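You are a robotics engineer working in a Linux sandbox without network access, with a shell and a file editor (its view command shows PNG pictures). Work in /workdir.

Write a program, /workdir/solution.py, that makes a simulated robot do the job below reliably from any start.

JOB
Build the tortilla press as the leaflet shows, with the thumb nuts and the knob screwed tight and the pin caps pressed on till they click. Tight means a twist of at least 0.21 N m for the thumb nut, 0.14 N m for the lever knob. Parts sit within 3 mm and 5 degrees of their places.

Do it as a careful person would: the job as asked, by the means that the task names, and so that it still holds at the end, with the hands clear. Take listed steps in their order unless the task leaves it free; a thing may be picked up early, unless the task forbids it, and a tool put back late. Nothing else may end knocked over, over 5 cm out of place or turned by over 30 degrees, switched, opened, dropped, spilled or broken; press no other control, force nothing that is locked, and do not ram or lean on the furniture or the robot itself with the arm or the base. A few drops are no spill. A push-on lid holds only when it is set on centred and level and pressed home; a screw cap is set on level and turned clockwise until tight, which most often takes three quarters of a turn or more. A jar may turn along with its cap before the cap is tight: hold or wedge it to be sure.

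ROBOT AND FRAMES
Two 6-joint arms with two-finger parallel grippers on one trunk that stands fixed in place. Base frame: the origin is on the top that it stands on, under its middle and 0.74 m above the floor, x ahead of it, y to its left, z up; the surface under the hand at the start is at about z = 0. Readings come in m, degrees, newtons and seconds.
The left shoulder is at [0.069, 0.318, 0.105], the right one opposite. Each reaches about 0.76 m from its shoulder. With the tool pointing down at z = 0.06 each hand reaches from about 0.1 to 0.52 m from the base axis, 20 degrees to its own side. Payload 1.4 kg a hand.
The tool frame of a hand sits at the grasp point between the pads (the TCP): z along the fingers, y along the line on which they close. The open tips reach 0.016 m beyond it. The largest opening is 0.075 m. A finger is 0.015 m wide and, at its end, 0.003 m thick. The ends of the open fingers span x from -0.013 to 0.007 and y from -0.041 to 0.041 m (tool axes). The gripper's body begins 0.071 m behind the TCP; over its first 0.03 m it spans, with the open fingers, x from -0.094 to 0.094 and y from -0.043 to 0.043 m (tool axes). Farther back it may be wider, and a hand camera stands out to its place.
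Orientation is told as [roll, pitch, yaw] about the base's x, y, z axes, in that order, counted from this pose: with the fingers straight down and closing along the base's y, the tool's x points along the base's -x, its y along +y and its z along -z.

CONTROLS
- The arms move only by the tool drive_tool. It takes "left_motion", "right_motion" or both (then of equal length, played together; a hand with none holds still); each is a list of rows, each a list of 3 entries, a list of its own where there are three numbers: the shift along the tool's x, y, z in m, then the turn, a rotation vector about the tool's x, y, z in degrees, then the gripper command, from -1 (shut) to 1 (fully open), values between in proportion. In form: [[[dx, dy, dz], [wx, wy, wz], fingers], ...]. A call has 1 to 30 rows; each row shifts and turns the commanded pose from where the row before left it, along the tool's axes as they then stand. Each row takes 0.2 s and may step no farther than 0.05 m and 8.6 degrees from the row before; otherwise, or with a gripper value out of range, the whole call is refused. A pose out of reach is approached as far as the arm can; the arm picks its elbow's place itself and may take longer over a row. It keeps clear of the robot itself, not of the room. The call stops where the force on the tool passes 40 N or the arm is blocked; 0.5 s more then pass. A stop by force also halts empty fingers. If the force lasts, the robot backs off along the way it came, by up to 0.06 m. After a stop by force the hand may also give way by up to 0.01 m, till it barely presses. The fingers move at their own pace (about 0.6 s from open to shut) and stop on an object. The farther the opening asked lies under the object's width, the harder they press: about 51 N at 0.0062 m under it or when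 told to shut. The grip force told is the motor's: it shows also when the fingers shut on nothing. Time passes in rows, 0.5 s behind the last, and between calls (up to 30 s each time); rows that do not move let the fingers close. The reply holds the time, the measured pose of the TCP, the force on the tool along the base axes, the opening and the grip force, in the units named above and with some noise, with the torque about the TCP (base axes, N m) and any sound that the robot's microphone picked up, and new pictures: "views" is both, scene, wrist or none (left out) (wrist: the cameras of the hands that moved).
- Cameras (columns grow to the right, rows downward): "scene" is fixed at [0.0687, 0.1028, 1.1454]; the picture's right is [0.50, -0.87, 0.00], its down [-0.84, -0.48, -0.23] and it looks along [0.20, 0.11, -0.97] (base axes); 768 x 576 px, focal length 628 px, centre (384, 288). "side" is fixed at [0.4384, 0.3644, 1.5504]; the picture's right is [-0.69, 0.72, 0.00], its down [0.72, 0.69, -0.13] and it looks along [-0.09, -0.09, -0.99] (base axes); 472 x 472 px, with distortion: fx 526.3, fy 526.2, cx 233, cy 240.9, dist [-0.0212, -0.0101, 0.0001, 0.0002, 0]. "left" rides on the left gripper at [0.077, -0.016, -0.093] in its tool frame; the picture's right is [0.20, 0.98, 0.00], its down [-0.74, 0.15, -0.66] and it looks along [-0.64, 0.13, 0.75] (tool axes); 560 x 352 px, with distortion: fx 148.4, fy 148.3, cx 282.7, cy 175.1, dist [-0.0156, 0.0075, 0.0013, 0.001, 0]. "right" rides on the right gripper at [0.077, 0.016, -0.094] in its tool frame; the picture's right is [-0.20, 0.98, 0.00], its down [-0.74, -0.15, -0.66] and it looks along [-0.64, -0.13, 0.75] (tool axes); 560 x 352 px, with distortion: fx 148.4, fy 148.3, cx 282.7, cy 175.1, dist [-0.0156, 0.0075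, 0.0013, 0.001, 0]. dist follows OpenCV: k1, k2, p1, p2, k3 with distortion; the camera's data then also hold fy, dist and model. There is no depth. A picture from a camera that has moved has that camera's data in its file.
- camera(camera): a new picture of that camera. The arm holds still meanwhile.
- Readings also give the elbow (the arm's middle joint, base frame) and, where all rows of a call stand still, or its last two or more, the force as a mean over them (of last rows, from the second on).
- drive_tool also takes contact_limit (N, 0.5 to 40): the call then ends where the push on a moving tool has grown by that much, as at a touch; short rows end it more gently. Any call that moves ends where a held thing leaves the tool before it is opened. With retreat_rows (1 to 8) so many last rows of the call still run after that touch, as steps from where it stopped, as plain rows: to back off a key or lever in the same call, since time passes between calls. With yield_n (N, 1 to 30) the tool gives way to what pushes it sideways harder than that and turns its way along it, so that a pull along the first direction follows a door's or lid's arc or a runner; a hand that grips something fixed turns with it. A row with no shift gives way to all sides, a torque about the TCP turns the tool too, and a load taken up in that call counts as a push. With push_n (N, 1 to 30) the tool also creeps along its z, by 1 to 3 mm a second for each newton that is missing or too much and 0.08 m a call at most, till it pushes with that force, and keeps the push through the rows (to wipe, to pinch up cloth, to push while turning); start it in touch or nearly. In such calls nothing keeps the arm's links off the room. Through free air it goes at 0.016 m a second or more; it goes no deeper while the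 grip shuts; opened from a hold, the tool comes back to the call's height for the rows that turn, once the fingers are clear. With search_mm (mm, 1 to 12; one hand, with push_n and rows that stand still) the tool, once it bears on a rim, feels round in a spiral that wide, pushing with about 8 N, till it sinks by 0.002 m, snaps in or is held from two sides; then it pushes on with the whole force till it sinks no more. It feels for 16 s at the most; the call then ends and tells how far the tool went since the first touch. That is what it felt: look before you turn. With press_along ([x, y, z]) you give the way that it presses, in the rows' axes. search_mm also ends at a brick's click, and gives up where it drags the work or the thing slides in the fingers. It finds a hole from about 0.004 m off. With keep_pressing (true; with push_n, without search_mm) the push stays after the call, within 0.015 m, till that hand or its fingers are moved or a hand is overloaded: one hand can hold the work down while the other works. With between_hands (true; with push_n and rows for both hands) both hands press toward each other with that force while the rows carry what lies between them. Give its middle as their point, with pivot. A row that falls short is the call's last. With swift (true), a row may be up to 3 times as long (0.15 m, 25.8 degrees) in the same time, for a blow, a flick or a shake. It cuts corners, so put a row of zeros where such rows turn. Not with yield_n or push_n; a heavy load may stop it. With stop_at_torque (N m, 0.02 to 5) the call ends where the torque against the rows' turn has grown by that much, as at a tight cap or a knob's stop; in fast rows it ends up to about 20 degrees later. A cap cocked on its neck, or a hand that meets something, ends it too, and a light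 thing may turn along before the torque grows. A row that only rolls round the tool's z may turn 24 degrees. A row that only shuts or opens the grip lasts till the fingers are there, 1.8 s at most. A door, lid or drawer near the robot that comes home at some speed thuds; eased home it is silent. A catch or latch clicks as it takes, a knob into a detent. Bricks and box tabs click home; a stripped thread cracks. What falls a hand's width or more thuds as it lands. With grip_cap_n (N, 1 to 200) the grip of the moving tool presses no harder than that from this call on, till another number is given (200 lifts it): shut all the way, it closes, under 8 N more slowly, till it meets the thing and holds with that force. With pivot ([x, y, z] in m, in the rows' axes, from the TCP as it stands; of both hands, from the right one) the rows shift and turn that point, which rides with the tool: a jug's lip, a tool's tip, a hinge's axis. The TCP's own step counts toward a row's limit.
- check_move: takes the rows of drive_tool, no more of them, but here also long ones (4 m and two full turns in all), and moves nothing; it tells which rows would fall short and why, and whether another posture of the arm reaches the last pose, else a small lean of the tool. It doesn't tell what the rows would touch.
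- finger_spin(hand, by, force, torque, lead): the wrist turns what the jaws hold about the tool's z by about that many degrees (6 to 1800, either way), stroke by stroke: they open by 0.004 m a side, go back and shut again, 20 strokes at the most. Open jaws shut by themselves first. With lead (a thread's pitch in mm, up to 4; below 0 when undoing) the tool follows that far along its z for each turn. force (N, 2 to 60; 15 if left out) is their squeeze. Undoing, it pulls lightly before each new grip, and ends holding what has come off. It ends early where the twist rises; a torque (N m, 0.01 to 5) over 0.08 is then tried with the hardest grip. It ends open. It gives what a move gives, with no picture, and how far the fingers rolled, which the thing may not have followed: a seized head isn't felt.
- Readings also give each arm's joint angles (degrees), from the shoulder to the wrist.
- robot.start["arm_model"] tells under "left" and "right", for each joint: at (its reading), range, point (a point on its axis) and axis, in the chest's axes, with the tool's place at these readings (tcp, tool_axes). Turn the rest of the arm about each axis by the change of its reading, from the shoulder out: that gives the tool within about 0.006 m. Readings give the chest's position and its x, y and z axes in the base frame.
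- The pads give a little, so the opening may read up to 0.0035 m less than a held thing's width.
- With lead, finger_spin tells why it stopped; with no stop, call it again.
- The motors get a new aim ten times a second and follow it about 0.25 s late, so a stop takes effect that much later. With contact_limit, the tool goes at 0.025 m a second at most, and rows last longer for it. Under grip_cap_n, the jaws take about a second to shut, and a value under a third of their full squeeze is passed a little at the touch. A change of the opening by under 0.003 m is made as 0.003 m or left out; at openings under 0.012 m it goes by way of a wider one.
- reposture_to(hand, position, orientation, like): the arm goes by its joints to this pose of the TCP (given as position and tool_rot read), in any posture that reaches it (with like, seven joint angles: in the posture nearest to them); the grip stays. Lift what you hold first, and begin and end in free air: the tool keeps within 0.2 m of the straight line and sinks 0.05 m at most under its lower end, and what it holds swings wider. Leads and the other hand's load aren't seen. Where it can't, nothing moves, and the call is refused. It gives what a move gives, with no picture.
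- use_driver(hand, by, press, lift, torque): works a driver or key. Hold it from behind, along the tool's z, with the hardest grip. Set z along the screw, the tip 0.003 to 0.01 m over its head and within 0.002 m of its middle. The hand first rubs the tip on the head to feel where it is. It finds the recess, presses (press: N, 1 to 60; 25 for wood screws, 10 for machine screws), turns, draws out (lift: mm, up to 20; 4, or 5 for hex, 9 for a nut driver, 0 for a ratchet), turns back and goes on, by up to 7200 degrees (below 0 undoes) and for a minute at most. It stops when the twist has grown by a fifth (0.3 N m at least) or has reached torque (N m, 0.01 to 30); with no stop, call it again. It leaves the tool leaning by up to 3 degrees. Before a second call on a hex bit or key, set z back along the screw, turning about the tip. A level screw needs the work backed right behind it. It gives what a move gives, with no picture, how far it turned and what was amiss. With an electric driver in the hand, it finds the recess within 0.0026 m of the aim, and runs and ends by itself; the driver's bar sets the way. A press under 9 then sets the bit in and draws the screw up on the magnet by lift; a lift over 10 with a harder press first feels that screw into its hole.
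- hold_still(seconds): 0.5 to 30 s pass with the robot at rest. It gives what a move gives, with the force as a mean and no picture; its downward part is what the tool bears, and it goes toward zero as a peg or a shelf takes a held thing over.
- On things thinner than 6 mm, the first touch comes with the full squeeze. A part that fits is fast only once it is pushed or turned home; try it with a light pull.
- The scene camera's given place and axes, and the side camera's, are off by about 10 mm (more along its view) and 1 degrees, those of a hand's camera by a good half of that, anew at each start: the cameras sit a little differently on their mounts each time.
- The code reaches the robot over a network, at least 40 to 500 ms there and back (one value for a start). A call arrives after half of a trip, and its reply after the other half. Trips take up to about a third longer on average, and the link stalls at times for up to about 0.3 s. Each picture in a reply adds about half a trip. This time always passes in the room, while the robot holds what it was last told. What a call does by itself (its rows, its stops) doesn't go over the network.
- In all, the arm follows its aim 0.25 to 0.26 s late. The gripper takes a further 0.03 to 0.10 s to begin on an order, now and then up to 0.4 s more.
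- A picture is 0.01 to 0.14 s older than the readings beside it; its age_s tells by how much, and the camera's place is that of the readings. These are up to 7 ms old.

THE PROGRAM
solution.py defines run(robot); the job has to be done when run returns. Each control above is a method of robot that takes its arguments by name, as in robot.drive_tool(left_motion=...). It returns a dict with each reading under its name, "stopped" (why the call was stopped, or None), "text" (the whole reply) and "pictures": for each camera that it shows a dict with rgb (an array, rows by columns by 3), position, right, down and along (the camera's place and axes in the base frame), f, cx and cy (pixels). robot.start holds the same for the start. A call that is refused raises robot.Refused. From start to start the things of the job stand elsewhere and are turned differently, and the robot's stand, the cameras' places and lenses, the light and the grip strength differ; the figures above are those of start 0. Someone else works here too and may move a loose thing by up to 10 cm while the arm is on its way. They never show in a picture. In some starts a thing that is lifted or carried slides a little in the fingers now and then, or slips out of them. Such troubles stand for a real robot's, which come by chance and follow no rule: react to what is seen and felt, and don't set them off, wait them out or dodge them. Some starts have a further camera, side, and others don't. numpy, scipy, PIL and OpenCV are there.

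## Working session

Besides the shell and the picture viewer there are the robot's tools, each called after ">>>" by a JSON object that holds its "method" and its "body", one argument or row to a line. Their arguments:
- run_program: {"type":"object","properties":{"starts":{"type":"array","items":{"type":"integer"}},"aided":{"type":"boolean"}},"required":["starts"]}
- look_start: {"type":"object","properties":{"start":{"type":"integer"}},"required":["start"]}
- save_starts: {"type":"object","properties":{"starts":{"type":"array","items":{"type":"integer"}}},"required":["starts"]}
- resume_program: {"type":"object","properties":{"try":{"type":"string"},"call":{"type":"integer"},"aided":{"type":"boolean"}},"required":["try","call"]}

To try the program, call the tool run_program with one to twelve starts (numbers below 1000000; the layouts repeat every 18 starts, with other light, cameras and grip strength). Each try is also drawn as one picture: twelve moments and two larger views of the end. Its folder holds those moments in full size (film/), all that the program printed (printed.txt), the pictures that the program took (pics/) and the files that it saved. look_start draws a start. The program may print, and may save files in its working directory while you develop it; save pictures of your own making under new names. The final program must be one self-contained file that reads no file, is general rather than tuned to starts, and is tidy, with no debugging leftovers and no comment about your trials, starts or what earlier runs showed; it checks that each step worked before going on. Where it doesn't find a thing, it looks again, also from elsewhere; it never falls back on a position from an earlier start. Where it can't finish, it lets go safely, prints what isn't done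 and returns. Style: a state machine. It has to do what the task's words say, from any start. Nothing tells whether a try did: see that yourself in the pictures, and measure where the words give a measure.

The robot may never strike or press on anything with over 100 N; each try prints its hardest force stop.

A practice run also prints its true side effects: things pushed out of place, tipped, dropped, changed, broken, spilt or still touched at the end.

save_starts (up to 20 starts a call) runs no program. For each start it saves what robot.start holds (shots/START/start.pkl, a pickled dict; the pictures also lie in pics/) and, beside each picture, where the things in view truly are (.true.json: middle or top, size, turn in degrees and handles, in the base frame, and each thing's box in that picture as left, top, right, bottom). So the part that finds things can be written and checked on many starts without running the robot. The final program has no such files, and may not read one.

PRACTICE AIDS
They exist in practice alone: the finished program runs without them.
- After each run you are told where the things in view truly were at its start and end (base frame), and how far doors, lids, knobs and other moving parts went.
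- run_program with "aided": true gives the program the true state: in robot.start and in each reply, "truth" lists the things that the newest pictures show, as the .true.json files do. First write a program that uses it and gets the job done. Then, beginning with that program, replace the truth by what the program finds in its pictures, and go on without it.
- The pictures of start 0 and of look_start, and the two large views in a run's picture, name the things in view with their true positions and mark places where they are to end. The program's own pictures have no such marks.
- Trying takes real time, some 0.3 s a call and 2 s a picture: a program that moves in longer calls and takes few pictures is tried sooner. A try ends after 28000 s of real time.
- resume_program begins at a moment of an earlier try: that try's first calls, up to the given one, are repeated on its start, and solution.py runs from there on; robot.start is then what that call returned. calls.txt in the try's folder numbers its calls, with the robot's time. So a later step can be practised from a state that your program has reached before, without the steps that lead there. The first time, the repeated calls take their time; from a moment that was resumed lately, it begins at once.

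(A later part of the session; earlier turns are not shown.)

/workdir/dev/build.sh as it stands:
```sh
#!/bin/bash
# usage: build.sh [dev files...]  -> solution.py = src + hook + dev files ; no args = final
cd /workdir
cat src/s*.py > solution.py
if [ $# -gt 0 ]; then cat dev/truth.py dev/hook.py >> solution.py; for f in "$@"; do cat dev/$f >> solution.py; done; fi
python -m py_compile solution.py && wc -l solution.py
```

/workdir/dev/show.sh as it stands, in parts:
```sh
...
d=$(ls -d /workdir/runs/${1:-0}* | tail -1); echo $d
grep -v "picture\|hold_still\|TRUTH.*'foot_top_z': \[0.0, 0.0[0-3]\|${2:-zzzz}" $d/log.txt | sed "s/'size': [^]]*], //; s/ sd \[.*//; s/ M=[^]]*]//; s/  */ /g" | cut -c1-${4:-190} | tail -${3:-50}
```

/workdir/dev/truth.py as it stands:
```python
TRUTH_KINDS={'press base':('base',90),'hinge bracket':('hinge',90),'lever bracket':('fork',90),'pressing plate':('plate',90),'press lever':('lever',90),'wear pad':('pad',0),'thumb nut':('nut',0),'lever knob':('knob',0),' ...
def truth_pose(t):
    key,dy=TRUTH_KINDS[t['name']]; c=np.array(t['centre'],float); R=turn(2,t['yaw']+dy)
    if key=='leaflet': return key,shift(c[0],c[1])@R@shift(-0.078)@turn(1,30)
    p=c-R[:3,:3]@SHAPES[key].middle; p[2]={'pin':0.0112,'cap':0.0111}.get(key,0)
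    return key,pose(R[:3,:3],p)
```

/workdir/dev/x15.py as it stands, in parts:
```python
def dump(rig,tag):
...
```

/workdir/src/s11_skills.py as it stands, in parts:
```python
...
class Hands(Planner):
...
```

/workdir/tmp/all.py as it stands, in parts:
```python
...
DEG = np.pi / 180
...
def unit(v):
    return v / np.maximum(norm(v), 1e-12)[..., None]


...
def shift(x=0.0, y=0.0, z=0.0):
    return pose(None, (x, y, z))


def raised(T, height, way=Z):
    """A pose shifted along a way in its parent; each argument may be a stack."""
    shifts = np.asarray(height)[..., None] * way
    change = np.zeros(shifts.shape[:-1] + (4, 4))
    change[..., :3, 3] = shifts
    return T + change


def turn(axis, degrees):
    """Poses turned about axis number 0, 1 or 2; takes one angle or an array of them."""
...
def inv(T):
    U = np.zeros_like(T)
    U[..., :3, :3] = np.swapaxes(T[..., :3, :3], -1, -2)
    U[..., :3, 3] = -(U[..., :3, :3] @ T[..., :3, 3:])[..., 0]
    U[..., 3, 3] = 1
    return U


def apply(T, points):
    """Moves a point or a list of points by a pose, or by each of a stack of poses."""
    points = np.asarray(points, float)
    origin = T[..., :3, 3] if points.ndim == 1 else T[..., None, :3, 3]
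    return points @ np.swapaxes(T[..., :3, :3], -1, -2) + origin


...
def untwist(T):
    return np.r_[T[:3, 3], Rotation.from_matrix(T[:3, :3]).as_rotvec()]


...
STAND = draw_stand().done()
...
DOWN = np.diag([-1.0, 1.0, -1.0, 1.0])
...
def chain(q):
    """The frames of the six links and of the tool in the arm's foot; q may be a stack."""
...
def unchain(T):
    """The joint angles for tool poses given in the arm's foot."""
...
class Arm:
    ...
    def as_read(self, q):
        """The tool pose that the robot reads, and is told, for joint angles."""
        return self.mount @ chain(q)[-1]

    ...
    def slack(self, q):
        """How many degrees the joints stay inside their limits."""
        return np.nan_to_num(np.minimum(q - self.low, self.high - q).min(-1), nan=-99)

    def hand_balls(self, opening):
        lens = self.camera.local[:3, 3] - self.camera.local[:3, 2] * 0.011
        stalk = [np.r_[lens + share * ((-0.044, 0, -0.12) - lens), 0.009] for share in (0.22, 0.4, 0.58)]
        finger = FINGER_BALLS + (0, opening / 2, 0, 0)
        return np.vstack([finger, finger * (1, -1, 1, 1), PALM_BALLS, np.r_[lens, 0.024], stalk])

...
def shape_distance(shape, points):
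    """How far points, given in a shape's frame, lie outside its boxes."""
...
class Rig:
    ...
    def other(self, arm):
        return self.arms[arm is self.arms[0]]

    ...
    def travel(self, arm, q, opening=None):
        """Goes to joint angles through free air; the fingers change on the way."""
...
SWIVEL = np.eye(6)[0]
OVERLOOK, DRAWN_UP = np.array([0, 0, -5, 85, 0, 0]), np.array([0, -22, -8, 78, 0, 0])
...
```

>>> {"method": "run_program", "body": {
  "starts": [0,1,4,6],
  "aided": true
}}

```text
start 0: the program ran to its end; ended at 277 s after 142 calls; force stops 0; side effects: none; picture: runs/031_start0/film.png
truly, at the start (base frame, m): press base middle [0.37, 0.25, 0.021], turned -91.0 degrees; hinge bracket middle [0.162, 0.366, 0.025], turned -104.0 degrees; lever bracket middle [0.341, -0.159, 0.046], turned -69.0 degrees; pressing plate middle [0.347, 0.669, 0.031], turned -42.0 degrees; pivot pin middle [0.359, 0.415, 0.011], turned 58.0 degrees; wear pad middle [0.125, -0.096, 0.009], turned -30.0 degrees; press lever middle [0.53, -0.119, 0.017], turned -110.0 degrees; pivot pin middle [0.414, 0.44, 0.011], turned 58.0 degrees; thumb nut middle [0.142, 0.226, 0.008], turned -70.0 degrees; thumb nut middle [0.489, 0.38, 0.008], turned -109.0 degrees; thumb nut middle [0.274, 0.102, 0.008], turned -142.0 degrees; thumb nut middle [0.338, 0.037, 0.008], turned 151.0 degrees; pin cap middle [0.459, 0.111, 0.011], turned -25.0 degrees; pin cap middle [0.358, 0.126, 0.011], turned -25.0 degrees; lever knob middle [0.086, 0.078, 0.017], turned -128.0 degrees; pin rest middle [0.391, 0.418, 0.007], turned -66.0 degrees
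truly, at the end (base frame, m): press base middle [0.37, 0.25, 0.021], turned -91.0 degrees; hinge bracket middle [0.162, 0.366, 0.025], turned -104.0 degrees; lever bracket middle [0.252, 0.252, 0.072], turned -91.0 degrees; pressing plate middle [0.347, 0.669, 0.031], turned -42.0 degrees; pivot pin middle [0.359, 0.415, 0.011], turned 58.0 degrees; wear pad middle [0.125, -0.096, 0.009], turned -30.0 degrees; press lever middle [0.53, -0.119, 0.017], turned -110.0 degrees; pivot pin middle [0.414, 0.44, 0.011], turned 58.0 degrees; thumb nut middle [0.142, 0.226, 0.008], turned -70.0 degrees; thumb nut middle [0.489, 0.38, 0.008], turned -109.0 degrees; thumb nut middle [0.274, 0.102, 0.008], turned -142.0 degrees; thumb nut middle [0.338, 0.037, 0.008], turned 151.0 degrees; pin cap middle [0.459, 0.111, 0.011], turned -25.0 degrees; pin cap middle [0.358, 0.126, 0.011], turned -25.0 degrees; lever knob middle [0.086, 0.078, 0.017], turned -128.0 degrees; pin rest middle [0.391, 0.418, 0.007], turned -66.0 degrees
lever bracket: the fork slipped out of the fingers
lever bracket: done
hinge bracket: the left hand met something
hinge bracket: reposture_to was refused: it found no way there; nothing moved
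hinge bracket: reposture_to was refused: it found no way there; nothing moved
hinge bracket: reposture_to was refused: it found no way there; nothing moved
hinge bracket: reposture_to was refused: it found no way there; nothing moved
hinge bracket: reposture_to was refused: it found no way there; nothing moved
hinge bracket: reposture_to was refused: it found no way there; nothing moved
hinge bracket: reposture_to was refused: it found no way there; nothing moved
hinge bracket: reposture_to was refused: it found no way there; nothing moved
hinge bracket: reposture_to was refused: it found no way there; nothing moved
hinge bracket: reposture_to was refused: it found no way there; nothing moved
Not done: hinge bracket, thumb nut 1, thumb nut 2, thumb nut 3, thumb nut 4, plate, hinge pin, hinge cap, wear pad, lever, lever pin, lever cap, knob

start 1: the program ran to its end; ended at 416 s after 159 calls; force stops 0; side effects: none; picture: runs/031_start1/film.png
truly, at the start (base frame, m): press base middle [0.366, -0.252, 0.021], turned -81.0 degrees; hinge bracket middle [0.184, -0.089, 0.025], turned 177.0 degrees; lever bracket middle [0.128, -0.477, 0.046], turned 133.0 degrees; pressing plate middle [0.47, 0.142, 0.031], turned -73.0 degrees; pivot pin middle [0.321, -0.054, 0.011], turned 45.0 degrees; wear pad middle [0.147, -0.26, 0.009], turned -79.0 degrees; press lever middle [0.519, -0.637, 0.017], turned 15.0 degrees; pivot pin middle [0.38, -0.042, 0.011], turned 45.0 degrees; thumb nut middle [0.469, -0.031, 0.008], turned 79.0 degrees; thumb nut middle [0.192, 0.006, 0.008], turned -84.0 degrees; thumb nut middle [0.425, -0.512, 0.008], turned 156.0 degrees; thumb nut middle [0.161, -0.379, 0.008], turned -85.0 degrees; pin cap middle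 [0.257, -0.4, 0.011], turned -3.0 degrees; pin cap middle [0.473, -0.414, 0.011], turned -25.0 degrees; lever knob middle [0.237, -0.461, 0.017], turned 1.0 degrees; pin rest middle [0.352, -0.059, 0.007], turned -79.0 degrees
truly, at the end (base frame, m): press base middle [0.366, -0.252, 0.021], turned -81.0 degrees; hinge bracket middle [0.482, -0.234, 0.051], turned 99.0 degrees; lever bracket middle [0.248, -0.27, 0.072], turned -81.0 degrees; pressing plate middle [0.47, 0.142, 0.031], turned -73.0 degrees; pivot pin middle [0.321, -0.054, 0.011], turned 45.0 degrees; wear pad middle [0.147, -0.26, 0.009], turned -79.0 degrees; press lever middle [0.519, -0.637, 0.017], turned 15.0 degrees; pivot pin middle [0.38, -0.042, 0.011], turned 45.0 degrees; thumb nut middle [0.469, -0.031, 0.008], turned 79.0 degrees; thumb nut middle [0.24, -0.214, 0.037], turned -126.0 degrees; thumb nut middle [0.425, -0.512, 0.008], turned 156.0 degrees; thumb nut middle [0.161, -0.379, 0.008], turned -85.0 degrees; pin cap middle [0.257, -0.4, 0.011], turned -3.0 degrees; pin cap middle [0.473, -0.414, 0.011], turned -25.0 degrees; lever knob middle [0.237, -0.461, 0.017], turned 1.0 degrees; pin rest middle [0.352, -0.059, 0.007], turned -79.0 degrees
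lever bracket: done
hinge bracket: done
thumb nut 1: done

start 4: the program ran to its end; ended at 223 s after 128 calls; force stops 0; side effects: none; picture: runs/031_start4/film.png
truly, at the start (base frame, m): press base middle [0.365, 0.055, 0.021], turned -90.0 degrees; hinge bracket middle [0.225, 0.415, 0.025], turned 111.0 degrees; lever bracket middle [0.156, -0.19, 0.046], turned -176.0 degrees; pressing plate middle [0.489, 0.477, 0.031], turned 1.0 degrees; pivot pin middle [0.428, 0.251, 0.011], turned 21.0 degrees; wear pad middle [0.372, -0.251, 0.009], turned -128.0 degrees; press lever middle [0.372, -0.432, 0.017], turned 69.0 degrees; pivot pin middle [0.487, 0.238, 0.011], turned 21.0 degrees; thumb nut middle [0.113, 0.098, 0.008], turned 131.0 degrees; thumb nut middle [0.399, -0.151, 0.008], turned -117.0 degrees; thumb nut middle [0.2, -0.133, 0.008], turned -106.0 degrees; thumb nut middle [0.516, -0.252, 0.008], turned 173.0 degrees; pin cap middle [0.231, -0.089, 0.011], turned -30.0 degrees; pin cap middle [0.306, -0.087, 0.011], turned -23.0 degrees; lever knob middle [0.458, -0.12, 0.017], turned 1.0 degrees; pin rest middle [0.455, 0.234, 0.007], turned -103.0 degrees
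truly, at the end (base frame, m): press base middle [0.365, 0.055, 0.021], turned -90.0 degrees; hinge bracket middle [0.233, 0.415, 0.025], turned 124.0 degrees; lever bracket middle [0.247, 0.055, 0.072], turned 90.0 degrees; pressing plate middle [0.489, 0.477, 0.031], turned 1.0 degrees; pivot pin middle [0.428, 0.251, 0.011], turned 21.0 degrees; wear pad middle [0.372, -0.251, 0.009], turned -128.0 degrees; press lever middle [0.372, -0.432, 0.017], turned 69.0 degrees; pivot pin middle [0.487, 0.238, 0.011], turned 21.0 degrees; thumb nut middle [0.113, 0.098, 0.008], turned 131.0 degrees; thumb nut middle [0.399, -0.151, 0.008], turned -117.0 degrees; thumb nut middle [0.2, -0.133, 0.008], turned -106.0 degrees; thumb nut middle [0.516, -0.252, 0.008], turned 173.0 degrees; pin cap middle [0.231, -0.089, 0.011], turned -30.0 degrees; pin cap middle [0.306, -0.087, 0.011], turned -23.0 degrees; lever knob middle [0.458, -0.12, 0.017], turned 1.0 degrees; pin rest middle [0.455, 0.234, 0.007], turned -103.0 degrees
lever bracket: done
hinge bracket: the left hand met something
hinge bracket: the left hand met something
hinge bracket: the left hand met something
hinge bracket: the left hand met something
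hinge bracket: the left hand met something
hinge bracket: the left hand met something
hinge bracket: the left hand met something
hinge bracket: the left hand met something
hinge bracket: the left hand met something
hinge bracket: reposture_to was refused: it found no way there; nothing moved
hinge bracket: reposture_to was refused: it found no way there; nothing moved
Not done: hinge bracket, thumb nut 1, thumb nut 2, thumb nut 3, thumb nut 4, plate, hinge pin, hinge cap, wear pad, lever, lever pin, lever cap, knob

start 6: the program ran to its end; ended at 436 s after 182 calls; force stops 0; side effects: none; picture: runs/031_start6/film.png
truly, at the start (base frame, m): press base middle [0.365, -0.045, 0.021], turned -90.0 degrees; hinge bracket middle [0.098, 0.13, 0.025], turned -179.0 degrees; lever bracket middle [0.339, -0.306, 0.046], turned 89.0 degrees; pressing plate middle [0.545, 0.386, 0.031], turned -18.0 degrees; pivot pin middle [0.315, 0.15, 0.011], turned 30.0 degrees; wear pad middle [0.203, -0.248, 0.009], turned -31.0 degrees; press lever middle [0.323, -0.529, 0.017], turned 67.0 degrees; pivot pin middle [0.375, 0.147, 0.011], turned 30.0 degrees; thumb nut middle [0.332, 0.293, 0.008], turned -10.0 degrees; thumb nut middle [0.449, 0.118, 0.008], turned -14.0 degrees; thumb nut middle [0.449, -0.247, 0.008], turned 88.0 degrees; thumb nut middle [0.561, -0.43, 0.008], turned -166.0 degrees; pin cap middle [0.289, -0.215, 0.011], turned -31.0 degrees; pin cap middle [0.404, -0.182, 0.011], turned -35.0 degrees; lever knob middle [0.458, -0.41, 0.017], turned -22.0 degrees; pin rest middle [0.344, 0.137, 0.007], turned -93.0 degrees
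truly, at the end (base frame, m): press base middle [0.365, -0.045, 0.021], turned -90.0 degrees; hinge bracket middle [0.484, -0.045, 0.051], turned 90.0 degrees; lever bracket middle [0.247, -0.044, 0.072], turned 90.0 degrees; pressing plate middle [0.494, 0.359, 0.031], turned -19.0 degrees; pivot pin middle [0.315, 0.15, 0.011], turned 30.0 degrees; wear pad middle [0.203, -0.248, 0.009], turned -31.0 degrees; press lever middle [0.323, -0.529, 0.017], turned 67.0 degrees; pivot pin middle [0.375, 0.147, 0.011], turned 30.0 degrees; thumb nut middle [0.332, 0.293, 0.008], turned -10.0 degrees; thumb nut middle [0.449, 0.118, 0.008], turned -14.0 degrees; thumb nut middle [0.247, 0.013, 0.037], turned 127.0 degrees; thumb nut middle [0.561, -0.43, 0.008], turned -166.0 degrees; pin cap middle [0.289, -0.215, 0.011], turned -31.0 degrees; pin cap middle [0.404, -0.182, 0.011], turned -35.0 degrees; lever knob middle [0.458, -0.41, 0.017], turned -22.0 degrees; pin rest middle [0.344, 0.137, 0.007], turned -93.0 degrees
lever bracket: done
hinge bracket: done
thumb nut 1: done
```

```bash
cd /workdir; grep -v "picture\|   see\|TRUTH" runs/031_start0/log.txt | sed "s/ M=[^]]*]//; s/  */ /g" | awk '/STATE fetch/{f=1} f' | cut -c1-230 | head -90
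```

```text
[49 104s] STATE fetch lever bracket
[50 107s] drive_tool r n=6 p=[ 334.97 -157.25 110.81] lag=[-0.23 -0.33 -1.27] dq=[-0.09 -0.29 0.64 -0.57 0.12 -0.05] F=[-2.1, -1.8, -1.0] w=51.0/0.0 
[52 111s] drive_tool r n=14 p=[ 334.71 -156.78 103.83] lag=[-0.09 0.33 -1.13] dq=[ 0.05 -0.05 0.31 -0.34 0.01 0.07] F=[0.1, 1.0, -0.4] w=51.0/0.0 
[54 113s] drive_tool r n=4 p=[ 334.47 -157.1 84.03] lag=[-0.16 -0.57 4.03] dq=[-0.08 -0.58 -0.01 0.17 0.1 -0.03] F=[1.2, 0.4, 1.3] w=51.0/0.0 
[55 116s] drive_tool r n=14 p=[ 334.62 -157.47 77.24] lag=[-0.12 -0.89 0.26] dq=[-0.09 -0.1 0.28 -0.18 0.01 -0.06] F=[0.6, 0.3, -0.2] w=51.0/0.1 
[56 118s] drive_tool r n=2 p=[ 334.34 -157.22 77.12] lag=[-0.42 0.32 -0.05] dq=[-0.03 -0.03 0.24 -0.11 0.12 -0.01] F=[-1.4, -1.6, 0.6] w=37.5/51.0 {'grip_cap_n': 200} 
[57 120s] drive_tool r n=6 p=[ 333.7 -157.54 109.4 ] lag=[-0.76 -0.56 -2.51] dq=[-0.09 1. 0.83 -1.17 -0.08 -0.08] F=[-0.3, -0.6, -3.0] w=37.5/51.4 
[58 120s] STATE set_down lever bracket
[59 123s] drive_tool r n=9 p=[ 302.96 -128.01 120.79] lag=[ 13.66 -19.79 0.52] dq=[ -2.32 3.61 -3.23 0.03 -0.88 -21.43] F=[-0.4, 0.9, 0.8] w=0.0/39.2 stopped in row 6 (right hand): the held thing left the tool; the commanded pose 
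[59 123s] PLAN from [25. 21.8 -7.4 78.9 1. 1.5] now [27.9 16.2 -2.5 79.2 1.6 35.6]
[59 123s] row 1 [25.7 20. -7.2 80.1 1.2 7.7] [ 333. -159. 120.]
[59 123s] row 2 [26.2 19.2 -6.2 80. 1.4 13.9] [ 326. -153. 120.]
[59 123s] row 3 [26.8 18.4 -5.2 80. 1.6 20.1] [ 320. -147. 121.]
[59 123s] row 4 [27.3 17.4 -4.2 79.8 1.7 26.2] [ 314. -141. 122.]
[59 123s] row 5 [27.9 16.5 -3.2 79.7 1.9 32.4] [ 309. -135. 123.]
[59 123s] row 6 [28.5 15.5 -2.2 79.6 2. 38.6] [ 305. -129. 124.]
[59 123s] row 7 [29.1 14.5 -1.3 79.5 2.2 44.7] [ 300. -124. 125.]
[59 123s] row 8 [29.6 13.6 -0.3 79.3 2.3 50.9] [ 297. -118. 126.]
[59 123s] row 9 [30.2 12.6 0.7 79.2 2.5 57.1] [ 293. -113. 127.]
[59 123s] FORGET fork [ 304.53 -128.18 66.21]
[59 123s] TROUBLE the fork slipped out of the fingers
[59 123s] STATE recover lever bracket
[60 125s] drive_tool r n=4 p=[ 302.23 -127.4 121.53] lag=[-0.5 0.4 0.4] dq=[ 0.01 -0.07 0.18 -0.05 0.07 0.03] F=[-1.4, -1.0, -0.9] w=8.1/0.3 
[61 126s] drive_tool r n=6 p=[ 301.91 -127.05 157.37] lag=[-0.7 0.58 0.8 ] dq=[ 0.11 -0.34 0.38 -0.27 -0.03 0.04] F=[-1.9, -0.8, -0.7] w=8.1/0.0 
[61 126s] STATE choose lever bracket
[62 126s] SCAN found [] missing ['fork'] 1.2s
[63 126s] SCAN found [] missing ['fork'] 1.4s
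[64 126s] SCAN found [] missing ['fork'] 0.8s
[65 136s] drive_tool l n=24 p=[352.13 347.69 209.82] lag=[3.53 0.5 1.32] dq=[-0.12 0.25 -0.39 -0.46 0.4 0.05] F=[1.1, 0.4, 2.2] w=75.0/0.0 
[66 136s] SCAN found [] missing ['fork'] 0.7s
[67 136s] SCAN found [] missing ['fork'] 1.3s
[68 136s] SCAN found [] missing ['fork'] 0.8s
[69 146s] drive_tool l n=30 p=[307.74 453.54 213.77] lag=[ 3.83 -1.06 0.82] dq=[-0.79 0.34 -0.52 -0.15 0.27 -0.16] F=[2.8, 2.0, 3.0] w=75.0/0.0 
[70 147s] drive_tool l n=3 p=[304.59 480.22 209.02] lag=[3.31 0.49 1.2 ] dq=[-0.38 0.46 -0.69 -0.1 0.04 0.27] F=[0.6, -0.1, 1.4] w=75.0/0.1 
[71 147s] SCAN found [] missing ['fork'] 0.4s
[72 147s] SCAN found [] missing ['fork'] 1.3s
[73 147s] SCAN found [] missing ['fork'] 0.8s
[74 156s] drive_tool l n=24 p=[250.73 145.94 199.74] lag=[ 1.25 -0.05 -2.44] dq=[ 0.11 0.22 0.36 -0.38 0.12 -0.09] F=[0.2, -0.6, 0.1] w=75.0/0.1 
[75 156s] SCAN found [] missing ['fork'] 0.8s
[76 158s] reposture_to r n=0 p=[ 302.67 -126.09 157.47] lag=[0.6 1.18 0.8 ] dq=[ 0.07 -0.27 0.24 -0.48 0.02 0.02] F=[-0.4, -0.7, -0.5] w=8.1/0.1 
[77 160s] drive_tool r n=9 p=[ 245.36 -126.9 207.19] lag=[-0.65 0.05 -0.04] dq=[-0.1 0.09 0.11 0.09 0.18 0.12] F=[-1.6, -1.4, -1.4] w=75.0/0.0 
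[78 160s] SCAN found [] missing ['fork'] 0.7s
[79 160s] SCAN found [] missing ['fork'] 1.2s
[80 160s] SCAN found [] missing ['fork'] 0.9s
[81 166s] drive_tool l n=8 p=[299.08 367.3 202.6 ] lag=[ 1.63 2.72 -0.24] dq=[ 0.25 0.2 -0.14 -0.36 0.15 0.84] F=[1.3, -1.0, -0.8] w=75.0/0.1 
[82 166s] SCAN found [] missing ['fork'] 0.7s
[83 166s] SCAN found [] missing ['fork'] 1.0s
[84 166s] SCAN found [] missing ['fork'] 0.7s
[85 174s] drive_tool l n=22 p=[270. 88.81 206.83] lag=[ 1.89 1.92 -1.6 ] dq=[ 0.49 -0.16 0.55 -0.35 0.02 0.35] F=[2.4, -0.6, 0.6] w=75.0/0.0 
[86 174s] SCAN found [('fork', [319.0, -145.0])] missing [] 0.8s
[87 182s] drive_tool l n=30 p=[177.83 498.38 298.19] lag=[ 2.52 -0.76 0.23] dq=[-0.71 -0.06 0.09 -0.23 0.13 0.14] F=[1.8, 0.6, 4.7] w=75.0/0.1 
[88 183s] drive_tool l n=6 p=[101.67 517.67 302.06] lag=[ 3.32 0.24 -0.52] dq=[-0.9 -0.04 0.25 -0.31 0.2 -0.22] F=[-1.6, 3.0, 4.3] w=75.0/0.1 
[89 185s] drive_tool r n=4 p=[ 283.5 -156.75 153.97] lag=[1.15 0.94 1.82] dq=[-0.21 0.6 -0.78 0.52 0.42 -0.36] F=[2.5, 2.1, 2.8] w=75.0/0.1 
[90 185s] SCAN found [] missing [] 0.6s
[90 185s] MOVE left 1.2 [ 319.46 -144.49 45.82] way [0. 0. 1.] grip [ -1. 0. 76. 0. 135. -0.] 17.1s
[90 185s] STATE fetch lever bracket
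[91 188s] drive_tool r n=8 p=[ 279.91 -338.73 323.19] lag=[ 1.24 -0.42 -1.12] dq=[ 0.34 -0.14 0.72 -0.68 -0.76 0.49] F=[1.2, 0.5, 3.1] w=75.0/0.1 
[92 195s] drive_tool l n=30 p=[ 338.71 -126.03 119.95] lag=[ 0.84 2.39 -1.31] dq=[ 0.29 -1.09 2.23 -1.41 -0.42 1.05] F=[1.6, -2.6, 2.9] w=51.0/0.1 
[93 196s] drive_tool l n=1 p=[ 320.49 -142.51 110.88] lag=[ 0.78 1.1 -0.58] dq=[ 0.16 -0.55 1.14 -0.78 -0.16 0.56] F=[-0.4, 4.2, -1.8] w=51.0/0.0 
[95 200s] drive_tool l n=14 p=[ 317.26 -142.98 99.18] lag=[-0.5 1.55 -5.26] dq=[-0.08 -0.49 2.11 -1.24 0.26 0.34] F=[-0.5, 0.6, -0.7] w=51.0/0.0 
[96 203s] drive_tool l n=14 p=[ 316.52 -144.31 103.6 ] lag=[ 0.6 1.25 -0.66] dq=[ 0.1 -1.14 3.19 -1.96 0.04 0.45] F=[0.4, -0.5, 1.3] w=51.0/0.1 
[98 205s] drive_tool l n=4 p=[ 318. -145.44 77.49] lag=[ 0.66 -0.66 -1.9 ] dq=[ 0.15 -0.35 2.08 -1.38 -0.1 0.6 ] F=[0.7, -3.4, 0.9] w=51.0/0.1 
[99 209s] drive_tool l n=14 p=[ 318.56 -145.56 79.09] lag=[-0.12 -1.41 2.74] dq=[-0.01 -0.81 2.02 -1.34 0.11 0.48] F=[-0.5, 2.4, -0.8] w=51.0/0.0 
[100 212s] drive_tool l n=14 p=[ 318.28 -143.76 72.15] lag=[ 0.48 0.79 -4.36] dq=[ 0.03 -0.58 2.67 -1.78 0.28 0.59] F=[0.6, 0.2, -0.1] w=51.0/0.0 
[101 216s] drive_tool l n=14 p=[ 317.69 -144.68 76.89] lag=[ 0.08 -0.01 0.54] dq=[ 0.08 -0.8 2.74 -1.86 0.09 0.63] F=[0.3, -2.5, 0.6] w=51.0/0.1 
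[102 217s] drive_tool l n=2 p=[ 317.26 -143.86 78. ] lag=[-0.98 0.5 1.21] dq=[-0. -1.08 2.99 -1.89 0.04 1.05] F=[0.8, -2.4, -0.1] w=37.5/50.9 {'grip_cap_n': 200} 
[103 219s] drive_tool l n=8 p=[ 316.08 -143.86 117.04] lag=[-0.82 -0.27 4.38] dq=[-0.02 -0.93 4.9 -1.81 -1.29 0.45] F=[-1.2, 5.8, -6.1] w=37.5/51.1 
[104 219s] STATE fit lever bracket
[105 225s] drive_tool l n=22 p=[242.94 253.15 135.86] lag=[ 3.45 0.95 10.56] dq=[ 1.4 1.08 0.86 1.75 -1.27 1.41] F=[1.6, -1.0, 1.2] w=37.5/51.3 
[107 229s] drive_tool l n=14 p=[241.8 253.65 135.81] lag=[ 1.84 0.19 10.72] dq=[ 1.05 0.18 1.27 1.73 -1.33 1.36] F=[-0.3, 1.3, -2.4] w=37.5/51.2 
[108 232s] drive_tool l n=14 p=[241.67 252.84 126.65] lag=[ 1.53 -0.77 1.32] dq=[ 1.03 0.49 1.41 1.31 -1.33 1.2 ] F=[0.2, 0.1, -3.8] w=37.5/51.3 
[109 236s] drive_tool l n=14 p=[240.01 254.11 126.31] lag=[-0.21 0.53 0.86] dq=[ 0.86 0.43 1.26 1.61 -0.99 1.12] F=[0.4, 0.3, -2.5] w=37.5/51.5 
[111 240s] drive_tool l n=14 p=[240.27 252.38 125.66] lag=[ 0.19 -0.46 0.32] dq=[ 0.66 0.54 1.21 1.55 -0.88 1.01] F=[-0.4, 1.3, -2.6] w=37.5/51.3 
[113 245s] drive_tool l n=19 p=[240.95 253.4 103.64] lag=[1.31 1.05 2.52] dq=[ 1.18 0.37 0.97 1.47 -1.02 1.44] F=[-0.9, -1.1, -0.9] w=37.5/51.1 
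[114 245s] SHORT 0.3149968003815923 OFF 1.4200430269137705 [ 1.3 0.43 0.18 -0.01 -0.41 -0.04]
[115 248s] drive_tool l n=5 p=[240.98 254.07 103.02] lag=[-0.4 0.9 -1.3] dq=[ 1.15 0.14 0.51 -0.9 -0.74 1.16] F=[-0.3, 0.0, 0.2] w=45.6/0.1 
[116 250s] drive_tool l n=6 p=[240.4 254.86 135.4 ] lag=[-0.51 0.52 -2.67] dq=[ 0.79 -0.25 1.06 -1.29 -0.44 1.13] F=[-0.7, 1.5, -2.5] w=45.6/0.1 
[117 250s] LEFT True 1.3798752728669381 [ 0.97 0.66 -0.18 0.15 0.23 -0.24]
[117 250s] STATE tick_off lever bracket
[118 252s] hold_still {'seconds': 0.5} 
[118 252s] CHECKPOINT tick_off done=1
[118 252s] STATE choose hinge bracket
[119 252s] SCAN found [] missing [] 1.4s
[119 252s] MOVE left 2.77 [151.59 368.23 24.81] way [-0.25 0.06 0.97] grip [ 1. 0. 35. 178. -0. -23.] 1.4s
[119 252s] STATE fetch hinge bracket
[120 257s] drive_tool l n=15 p=[142.71 371.11 70.23] lag=[1.41 0.23 2.02] dq=[ 0.19 0.93 -0.36 -0.72 -0.23 0.61] F=[1.1, -0.8, -0.9] w=51.6/0.0 
[122 259s] drive_tool l n=14 p=[142.4 367.67 66.43] lag=[-1.55 -2.37 3.96] dq=[ 0.88 1.35 -1.05 0.93 -0.87 1.53] F=[1.1, -2.0, 1.7] w=51.6/0.1 left hand out of reach, approached as far as the arm can: row 2 (row 2: the arm would m
[122 259s] PLAN from [ 40.8 -41.3 51.1 68.8 -11.9 54.1] now [ 40.7 -40.6 51.6 68.7 -12.6 54.1]
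[122 259s] row 1 [ 40.6 -40.7 51.8 69.3 -13.3 54.1] [150. 372. 72.]
[122 259s] row 2 [ 39.2 -43.2 53.5 66.4 -10.4 51.2] [151. 379. 69.]
```

View /workdir/runs/031_start0/film.png

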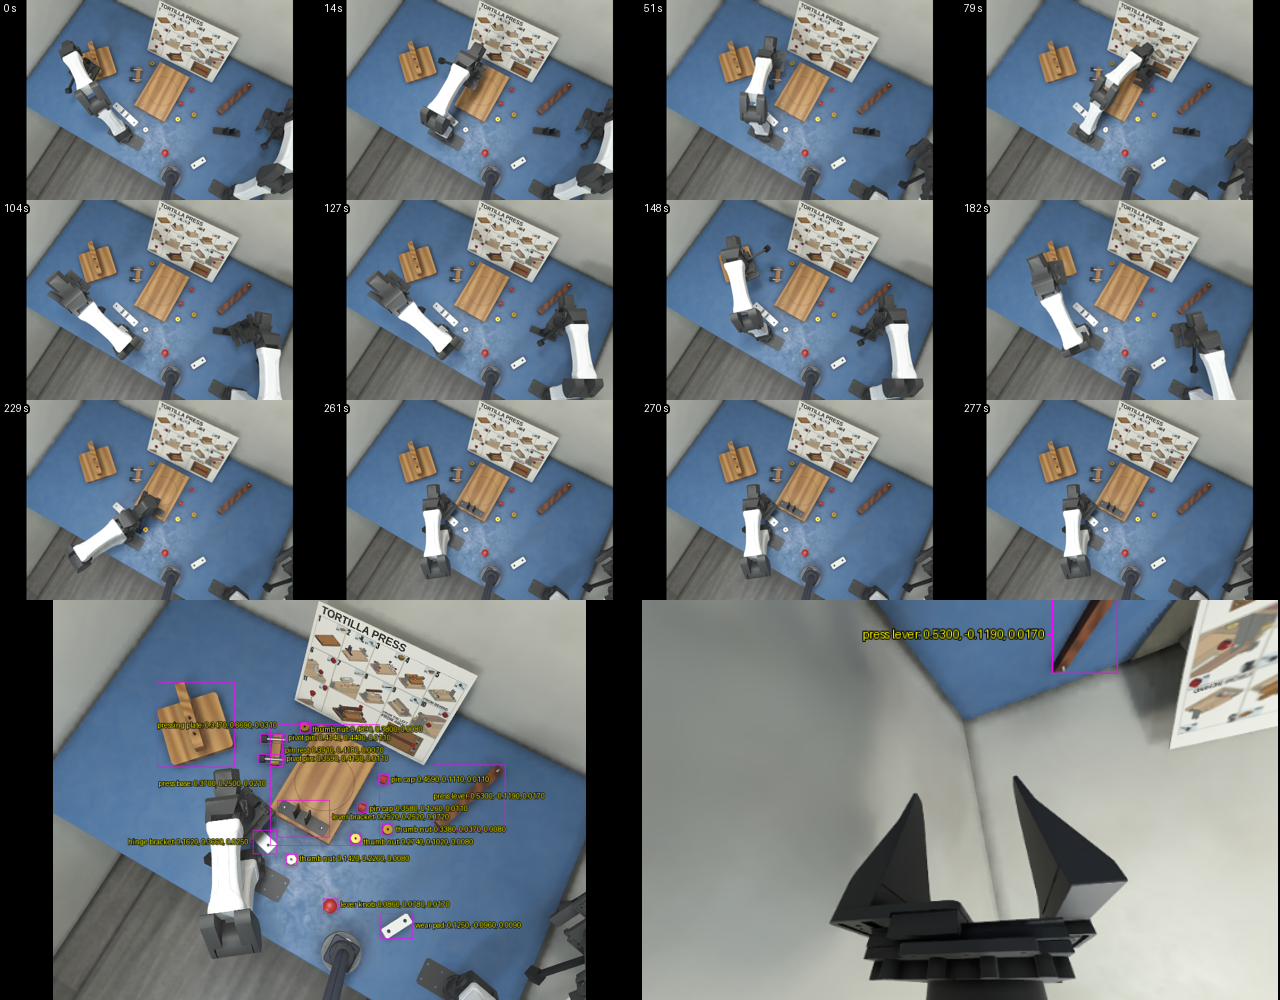

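```bash
cd /workdir; grep "out of reach" runs/031_start0/log.txt runs/031_start4/log.txt | sed 's/.*w=[0-9./]* //' | cut -c1-330 | sort | uniq -c; grep -v "picture\|   see\|TRUTH\|  row" runs/031_start4/log.txt | sed "s/ M=[^]]*]//; s/  */ /g" | awk '/STATE choose hinge/{f=1} f' | cut -c1-200 | head -24; grep -A4 "PLAN from" runs/031_start4/log.txt | head -20;  grep "left the tool" runs/031_start0/log.txt | cut -c200-600
```

```text
      5   left hand out of reach, approached as far as the arm can: row 1 (row 1: the arm would meet the robot's body; short by 0.006 m and 2.0 degrees) | head pan, tilt: [1.0, 59.8]
      4   left hand out of reach, approached as far as the arm can: row 1 (row 1: the arm would meet the robot's body; short by 0.007 m and 2.0 degrees) | head pan, tilt: [1.0, 59.8]
      1   left hand out of reach, approached as far as the arm can: row 2 (row 2: the arm would meet the robot's body; short by 0.008 m and 4.0 degrees)
[62 140s] STATE choose hinge bracket
[63 140s] SCAN found [] missing [] 1.1s
[63 140s] MOVE left 0.93 relay [224.95 416.16 24.81] way [0. 0. 1.] grip [ -0. 0. 35. 0. 180. 0.] 1.4s
[63 140s] STATE fetch hinge bracket
[64 148s] drive_tool r n=27 p=[ 95.01 -525.47 313.03] lag=[ 1.72 0.36 -0.92] dq=[ 0.92 0.22 -0.16 0.13 -0.91 0.92] F=[1.7, -0.9, 2.3] w=45.5/0.0 head pan, tilt: [1.0, 59.8]
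[65 151s] drive_tool l n=12 p=[225.16 415.89 72.33] lag=[ 0.36 -0.45 2.25] dq=[ 0.17 -0.19 -0.38 0.48 -0.36 -0.15] F=[-0.1, 0.3, 1.3] w=51.0/0.0 head pan, tilt: [1.0, 59.8]
[67 155s] drive_tool l n=14 p=[225.46 415.49 63.14] lag=[ 0.43 -0.63 0.14] dq=[-0.18 0.13 -0.12 0.13 -0. -0.18] F=[0.4, 0.1, 0.3] w=51.0/0.0 head pan, tilt: [1.0, 59.8]
[69 157s] drive_tool l n=4 p=[225.89 416.09 39.71] lag=[0.83 0.11 1.62] dq=[-0.3 0. -0.42 0.4 0.09 -0.18] F=[0.3, -0.5, 0.0] w=51.0/0.1 head pan, tilt: [1.0, 59.8]
[70 160s] drive_tool l n=14 p=[225.37 416.04 34.83] lag=[ 0.01 0.48 -0.25] dq=[-0.03 -0.01 0.03 -0.11 -0.01 -0.07] F=[0.5, 0.1, 0.4] w=51.0/0.0 head pan, tilt: [1.0, 59.8]
[71 161s] drive_tool l n=2 p=[225.22 415.92 34.84] lag=[-0.1 -0.1 -0.05] dq=[-0.06 -0.05 0.07 -0.11 -0.01 -0.1 ] F=[-0.3, 0.4, -0.5] w=37.4/50.1 {'grip_cap_n': 200} head pan, tilt: [1.0, 59.8]
[72 163s] drive_tool l n=6 p=[222.95 415.04 67.98] lag=[-2.41 -0.95 -1.78] dq=[ 0.07 0.29 0.92 -1.1 -0.23 0.03] F=[-0.6, -0.5, -3.1] w=37.4/50.3 head pan, tilt: [1.0, 59.8]
[73 163s] STATE set_down hinge bracket
[74 165s] drive_tool l n=2 p=[232.26 415.96 55.51] lag=[-1.16 -1.03 1.43] dq=[-0.1 0.47 0.02 -0.27 -0.24 0.45] F=[-2.0, -0.7, -2.2] w=37.4/50.2 head pan, tilt: [1.0, 59.8]
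[76 169s] drive_tool l n=14 p=[232.48 416.51 46.14] lag=[-0.75 -0.77 0.1 ] dq=[-0.19 0.42 0.32 -0.77 0.06 -0.24] F=[0.6, -0.5, -2.2] w=37.4/49.8 head pan, tilt: [1.0, 59.8]
[77 172s] drive_tool l n=14 p=[233.6 417. 34.49] lag=[0.18 0.32 2.36] dq=[-0.13 0.24 -0.1 -0.26 0.05 -0.18] F=[-0.2, 0.6, -0.6] w=37.4/50.3 head pan, tilt: [1.0, 59.8]
[78 174s] drive_tool l n=4 p=[233.69 417.14 34.53] lag=[ 0.1 0.4 -0.1] dq=[-0.1 0.23 -0.14 0.18 0.08 -0.13] F=[-0.2, -0.3, 0.1] w=45.5/0.0 head pan, tilt: [1.0, 59.8]
[79 176s] drive_tool l n=6 p=[233.77 417.26 67.83] lag=[ 0.05 0.22 -1.59] dq=[-0.13 0.57 -0.05 0.05 0.08 -0.16] F=[-2.2, -2.0, -2.7] w=45.5/0.0 head pan, tilt: [1.0, 59.8]
[80 176s] STATE choose hinge bracket
[81 176s] SCAN found [] missing [] 1.1s
[81 176s] MOVE left 0.85 [233.1 416.84 24.85] way [0. 0. 1.] grip [ -1. 0. 35. 0. 150. 0.] 1.2s
[81 176s] STATE fetch hinge bracket
[82 180s] drive_tool l n=6 p=[232.2 417.5 70.31] lag=[0.6 0.67 0.52] dq=[ 0.05 0.32 -0.27 0.16 -0.11 -0.11] F=[2.5, 0.8, 2.1] w=51.5/0.1 head pan, tilt: [1.0, 59.8]
[84 181s] drive_tool l n=14 p=[232.49 416.84 69.9 ] lag=[0.45 0.62 7.14] dq=[-0.2 0.1 -1.71 1.95 0.21 -0.15] F=[1.1, 0.4, 1.1] w=51.5/0.1 left hand out of reach, approached as far as the arm can: row 
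[84 181s] PLAN from [ 30.7 -29.5 52. 41.1 2.2 -0.9] now [ 30.6 -29.5 52. 41.2 2.3 -0.9]
[84 181s] PLAN from [ 30.7 -29.5  52.   41.1   2.2  -0.9] now [ 30.6 -29.5  52.   41.2   2.3  -0.9]
[84 181s]   row 1 [ 31.5 -30.9  54.6  37.8   0.6   0.8] [237. 411.  56.]
[84 181s]   row 2 [ 30.2 -28.4  52.9  40.7   3.5  -2.1] [232. 410.  54.]
[84 181s]   row 3 [ 31.4 -30.7  54.5  38.    0.9   0.5] [236. 411.  56.]
[84 181s]   row 4 [ 30.3 -28.6  53.   40.4   3.3  -1.9] [232. 410.  54.]
--
[89 186s] PLAN from [ 30.8 -29.5  52.   41.2   2.3  -0.8] now [ 30.8 -29.5  52.   41.2   2.3  -0.8]
[89 186s]   row 1 [ 31.6 -30.9  54.6  37.8   0.6   0.8] [237. 412.  56.]
[89 186s]   row 2 [ 30.3 -28.4  52.9  40.7   3.5  -2.1] [231. 410.  54.]
[89 186s]   row 3 [ 31.5 -30.7  54.4  38.    0.9   0.6] [236. 411.  56.]
[89 186s]   row 4 [ 30.4 -28.6  53.   40.5   3.3  -1.9] [232. 410.  54.]
--
[94 191s] PLAN from [ 30.9 -29.5  52.   41.2   2.4  -0.7] now [ 30.9 -29.5  52.   41.2   2.3  -0.7]
[94 191s]   row 1 [ 31.6 -30.9  54.6  37.8   0.6   0.8] [237. 411.  56.]
[94 191s]   row 2 [ 30.2 -28.4  52.9  40.7   3.5  -2.1] [231. 410.  54.]
[94 191s]   row 3 [ 31.5 -30.7  54.5  38.    0.9   0.5] [236. 411.  56.]
[94 191s]   row 4 [ 30.4 -28.6  53.   40.5   3.3  -1.9] [232. 410.  54.]
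--
[99 196s] PLAN from [ 30.9 -29.5  52.   41.2   2.3  -0.7] now [ 30.9 -29.5  52.   41.2   2.3  -0.7]
[99 196s]   row 1 [ 31.6 -30.9  54.6  37.8   0.6   0.8] [237. 411.  56.]
right hand): the held thing left the tool; the commanded pose is now the measured one stopped in row 6 (right hand): the held thing left the tool; the commanded pose is now the measured one
```

```bash
cd /workdir; for s in 1 6; do grep "STATE\|MOVE\|SHORT\|LEFT\|TROUBLE\|STROKE\|FORGET" runs/031_start$s/log.txt | cut -c1-150 | awk '/STROKE/{printf "%s/%s%s ",$4,$5,($6=="None"?"":"!"); next} {print}' | grep -v "STATE \(choose\|fetch\|fit\|tick\)"; done; grep "TRUTH.*thumb" runs/031_start1/log.txt | tail -4 | cut -c1-400
```

```text
[0 0s] STATE survey lever bracket
[41 97s] MOVE right 0.13  [ 122.52 -478.27   45.83] way [0. 0. 1.] grip [   0.    0.   77. -180.    0.    0.] 1.1s
[57 138s] SHORT -0.041391175931741395 OFF 0.5805608919517214 [ 0.25 -0.26 -0.08 -0.08  0.35 -0.25]
[60 143s] LEFT True 1.2803787596707645 [-0.84  0.37 -0.03  0.14 -0.05 -0.38]
[62 145s] MOVE right 0.14  [178.98 -90.71  24.91] way [0. 0. 1.] grip [ -1.  -0.  35.   0. 165.   0.] 1.0s
[84 202s]    see hinge MOVED 0.16/390 0.38/383 0.38/381 d [ 0.8 -0.  -5.1 -0.  -1.8  0.2] sd [0.39 0.18 0.36 0.18 0.73 0.22] 0.31s
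[89 219s] SHORT 0.037861777982234765 OFF 0.423080739938546 [ 0.35 -0.03  0.11 -0.15 -1.16 -0.03]
[92 224s] LEFT True 0.2012969371586837 [-0.09  0.04 -0.1  -0.05 -0.78  0.01]
[94 226s] MOVE right 0.02  [187.71   4.36   7.73] way [0. 0. 1.] grip [  -0.   -0.   21.  110. -143.   -0.] 1.5s
[112 269s] SHORT -0.5539264520504146 OFF 0.6806089410308824 [ 0.08 -0.02 -0.68  0.35 -0.22 -0.03]
[115 274s] LEFT True 0.7785128805334556 [ 0.17  0.08 -0.75  0.21 -0.45 -0.03]
[116 277s] STATE tighten thumb nut 1
143/143 143/286 143/428 143/571 143/714 143/857 143/1000 143/1143 143/1286 143/1429 143/1572 143/1715 143/1858 143/2000 143/2143 133/2277! 2/2279! [158 414s] LEFT True 1.8871569465423654 [-0.22  0.08 -1.87 -0.02 -0.06 -0.01]
[0 0s] STATE survey lever bracket
[46 109s] MOVE right 0.2  [ 343.29 -287.86   45.82] way [0. 0. 1.] grip [   1.    0.   77. -178.    0.   23.] 1.2s
[69 163s] SHORT 0.15693453425796736 OFF 1.4225063409668262 [-0.91 -0.83  0.34 -0.25  0.28 -0.09]
[72 167s] LEFT True 0.8615391914443313 [-0.25  0.77  0.01  0.06 -0.12  0.14]
[74 169s] MOVE right 0.48  [100.36 145.77  24.82] way [0. 0. 1.] grip [ -1.  -0.  35.   0. 150.   0.] 1.4s
[101 237s] SHORT 0.1753546088750363 OFF 0.7345369166033585 [ 0.42 -0.25  0.15 -0.   -0.    0.22]
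[104 241s] LEFT True 0.9154484632057636 [ 0.56 -0.31  0.12 -0.02 -0.86  0.25]
[106 242s] MOVE right 0.0  [ 453.72 -228.04    7.73] way [-0.  0.  1.] grip [  0.   0.  21.   0. 180.   0.] 1.7s
[123 278s] SHORT -0.07516479804984687 OFF 0.3426812865632335 [-0.18  0.29 -0.05 -0.1  -0.3   0.01]
[126 283s] LEFT True 0.23824686478633988 [-0.21 -0.05 -0.1   0.25 -0.26  0.01]
[127 285s] STATE tighten thumb nut 1
107/107 107/214 107/321 107/429 107/536 107/643 107/751 107/858 107/965 107/1072 107/1179 108/1287 107/1394 107/1502 107/1609 107/1716 107/1824 107/1931 107/2038 108/2146 84/2229! 1/2230! [181 434s] LEFT True 0.18729976082212496 [-0.01 -0.04 -0.18  0.03  0.01 -0.01]
[158 414s] TRUTH {'name': 'thumb nut', 'centre': [0.469, -0.031, 0.008], 'size': [0.028, 0.028, 0.015], 'yaw': 79.0, 'tilt': 0, 'foot_top_z': [0.0, 0.015]}
[158 414s] TRUTH {'name': 'thumb nut', 'centre': [0.24, -0.214, 0.037], 'size': [0.028, 0.028, 0.015], 'yaw': -126.0, 'tilt': 0, 'foot_top_z': [0.03, 0.045]}
[158 414s] TRUTH {'name': 'thumb nut', 'centre': [0.425, -0.512, 0.008], 'size': [0.028, 0.028, 0.015], 'yaw': 156.0, 'tilt': 0, 'foot_top_z': [0.0, 0.015]}
[158 414s] TRUTH {'name': 'thumb nut', 'centre': [0.161, -0.379, 0.008], 'size': [0.028, 0.028, 0.015], 'yaw': -85.0, 'tilt': 0, 'foot_top_z': [0.0, 0.015]}
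```

```bash
cd /workdir; cat > dev/x17.py <<'E'
def run(robot):
    rig=Hands(robot); rig.walls=np.array([2,2,2.]); out=[]; rnd=np.random.default_rng(int(os.getcwd().split('start')[-1]))
    arm=rig.arms[int(os.getcwd().split('start')[-1])%2]
    rig.travel(arm,OVERLOOK.astype(float)); rig.travel(rig.other(arm),DRAWN_UP+SWIVEL*60*rig.other(arm).side)
    def gap(qs):
        fr=[arm.mount@T for T in chain(qs)]; b=arm.hand_balls(0.05); c=apply(fr[-1],b[:,:3])
        return np.array([(shape_distance(STAND,x)-b[:,3]).min() for x in c]),(c[...,2]-b[:,3]).min(1)
    n=0
    while n<220:
        p=np.array([rnd.uniform(0.05,0.3),rnd.uniform(-0.1,0.55)*arm.side,rnd.uniform(0.015,0.13)])
        T=shift(*p)@turn(2,rnd.uniform(0,360))@turn(1,rnd.uniform(-60,60))@DOWN
        away=unit(np.r_[rnd.uniform(0.3,1),rnd.uniform(-1,1),rnd.uniform(0,0.5)])
        poses=raised(T,np.linspace(0.09,0,30),away); qs=unchain(inv(arm.mount)@poses)
        if not (arm.slack(qs)>1).all(): continue
        g,h=gap(qs)
        if g[0]<0.035 or g[-1]>0.005 or h.min()<0: continue
        last=arm.as_read(arm.aim); rows=[]
        for U in poses:
            st=untwist(inv(last)@U); rows.append([st[:3].tolist(),(st[3:]/DEG).tolist(),0.33]); last=U
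        try: r=robot.check_move(**{arm.name+'_motion':rows})
        except robot.Refused as e: r={'text':'REFUSED '+str(e)}
        out.append((arm.name,qs,r['text'])); n+=1
        if n<6: print(r['text'][:600])
    pickle.dump(out,open('chk.pkl','wb'))
E
dev/build.sh x17.py
```

```text
2549 solution.py
```

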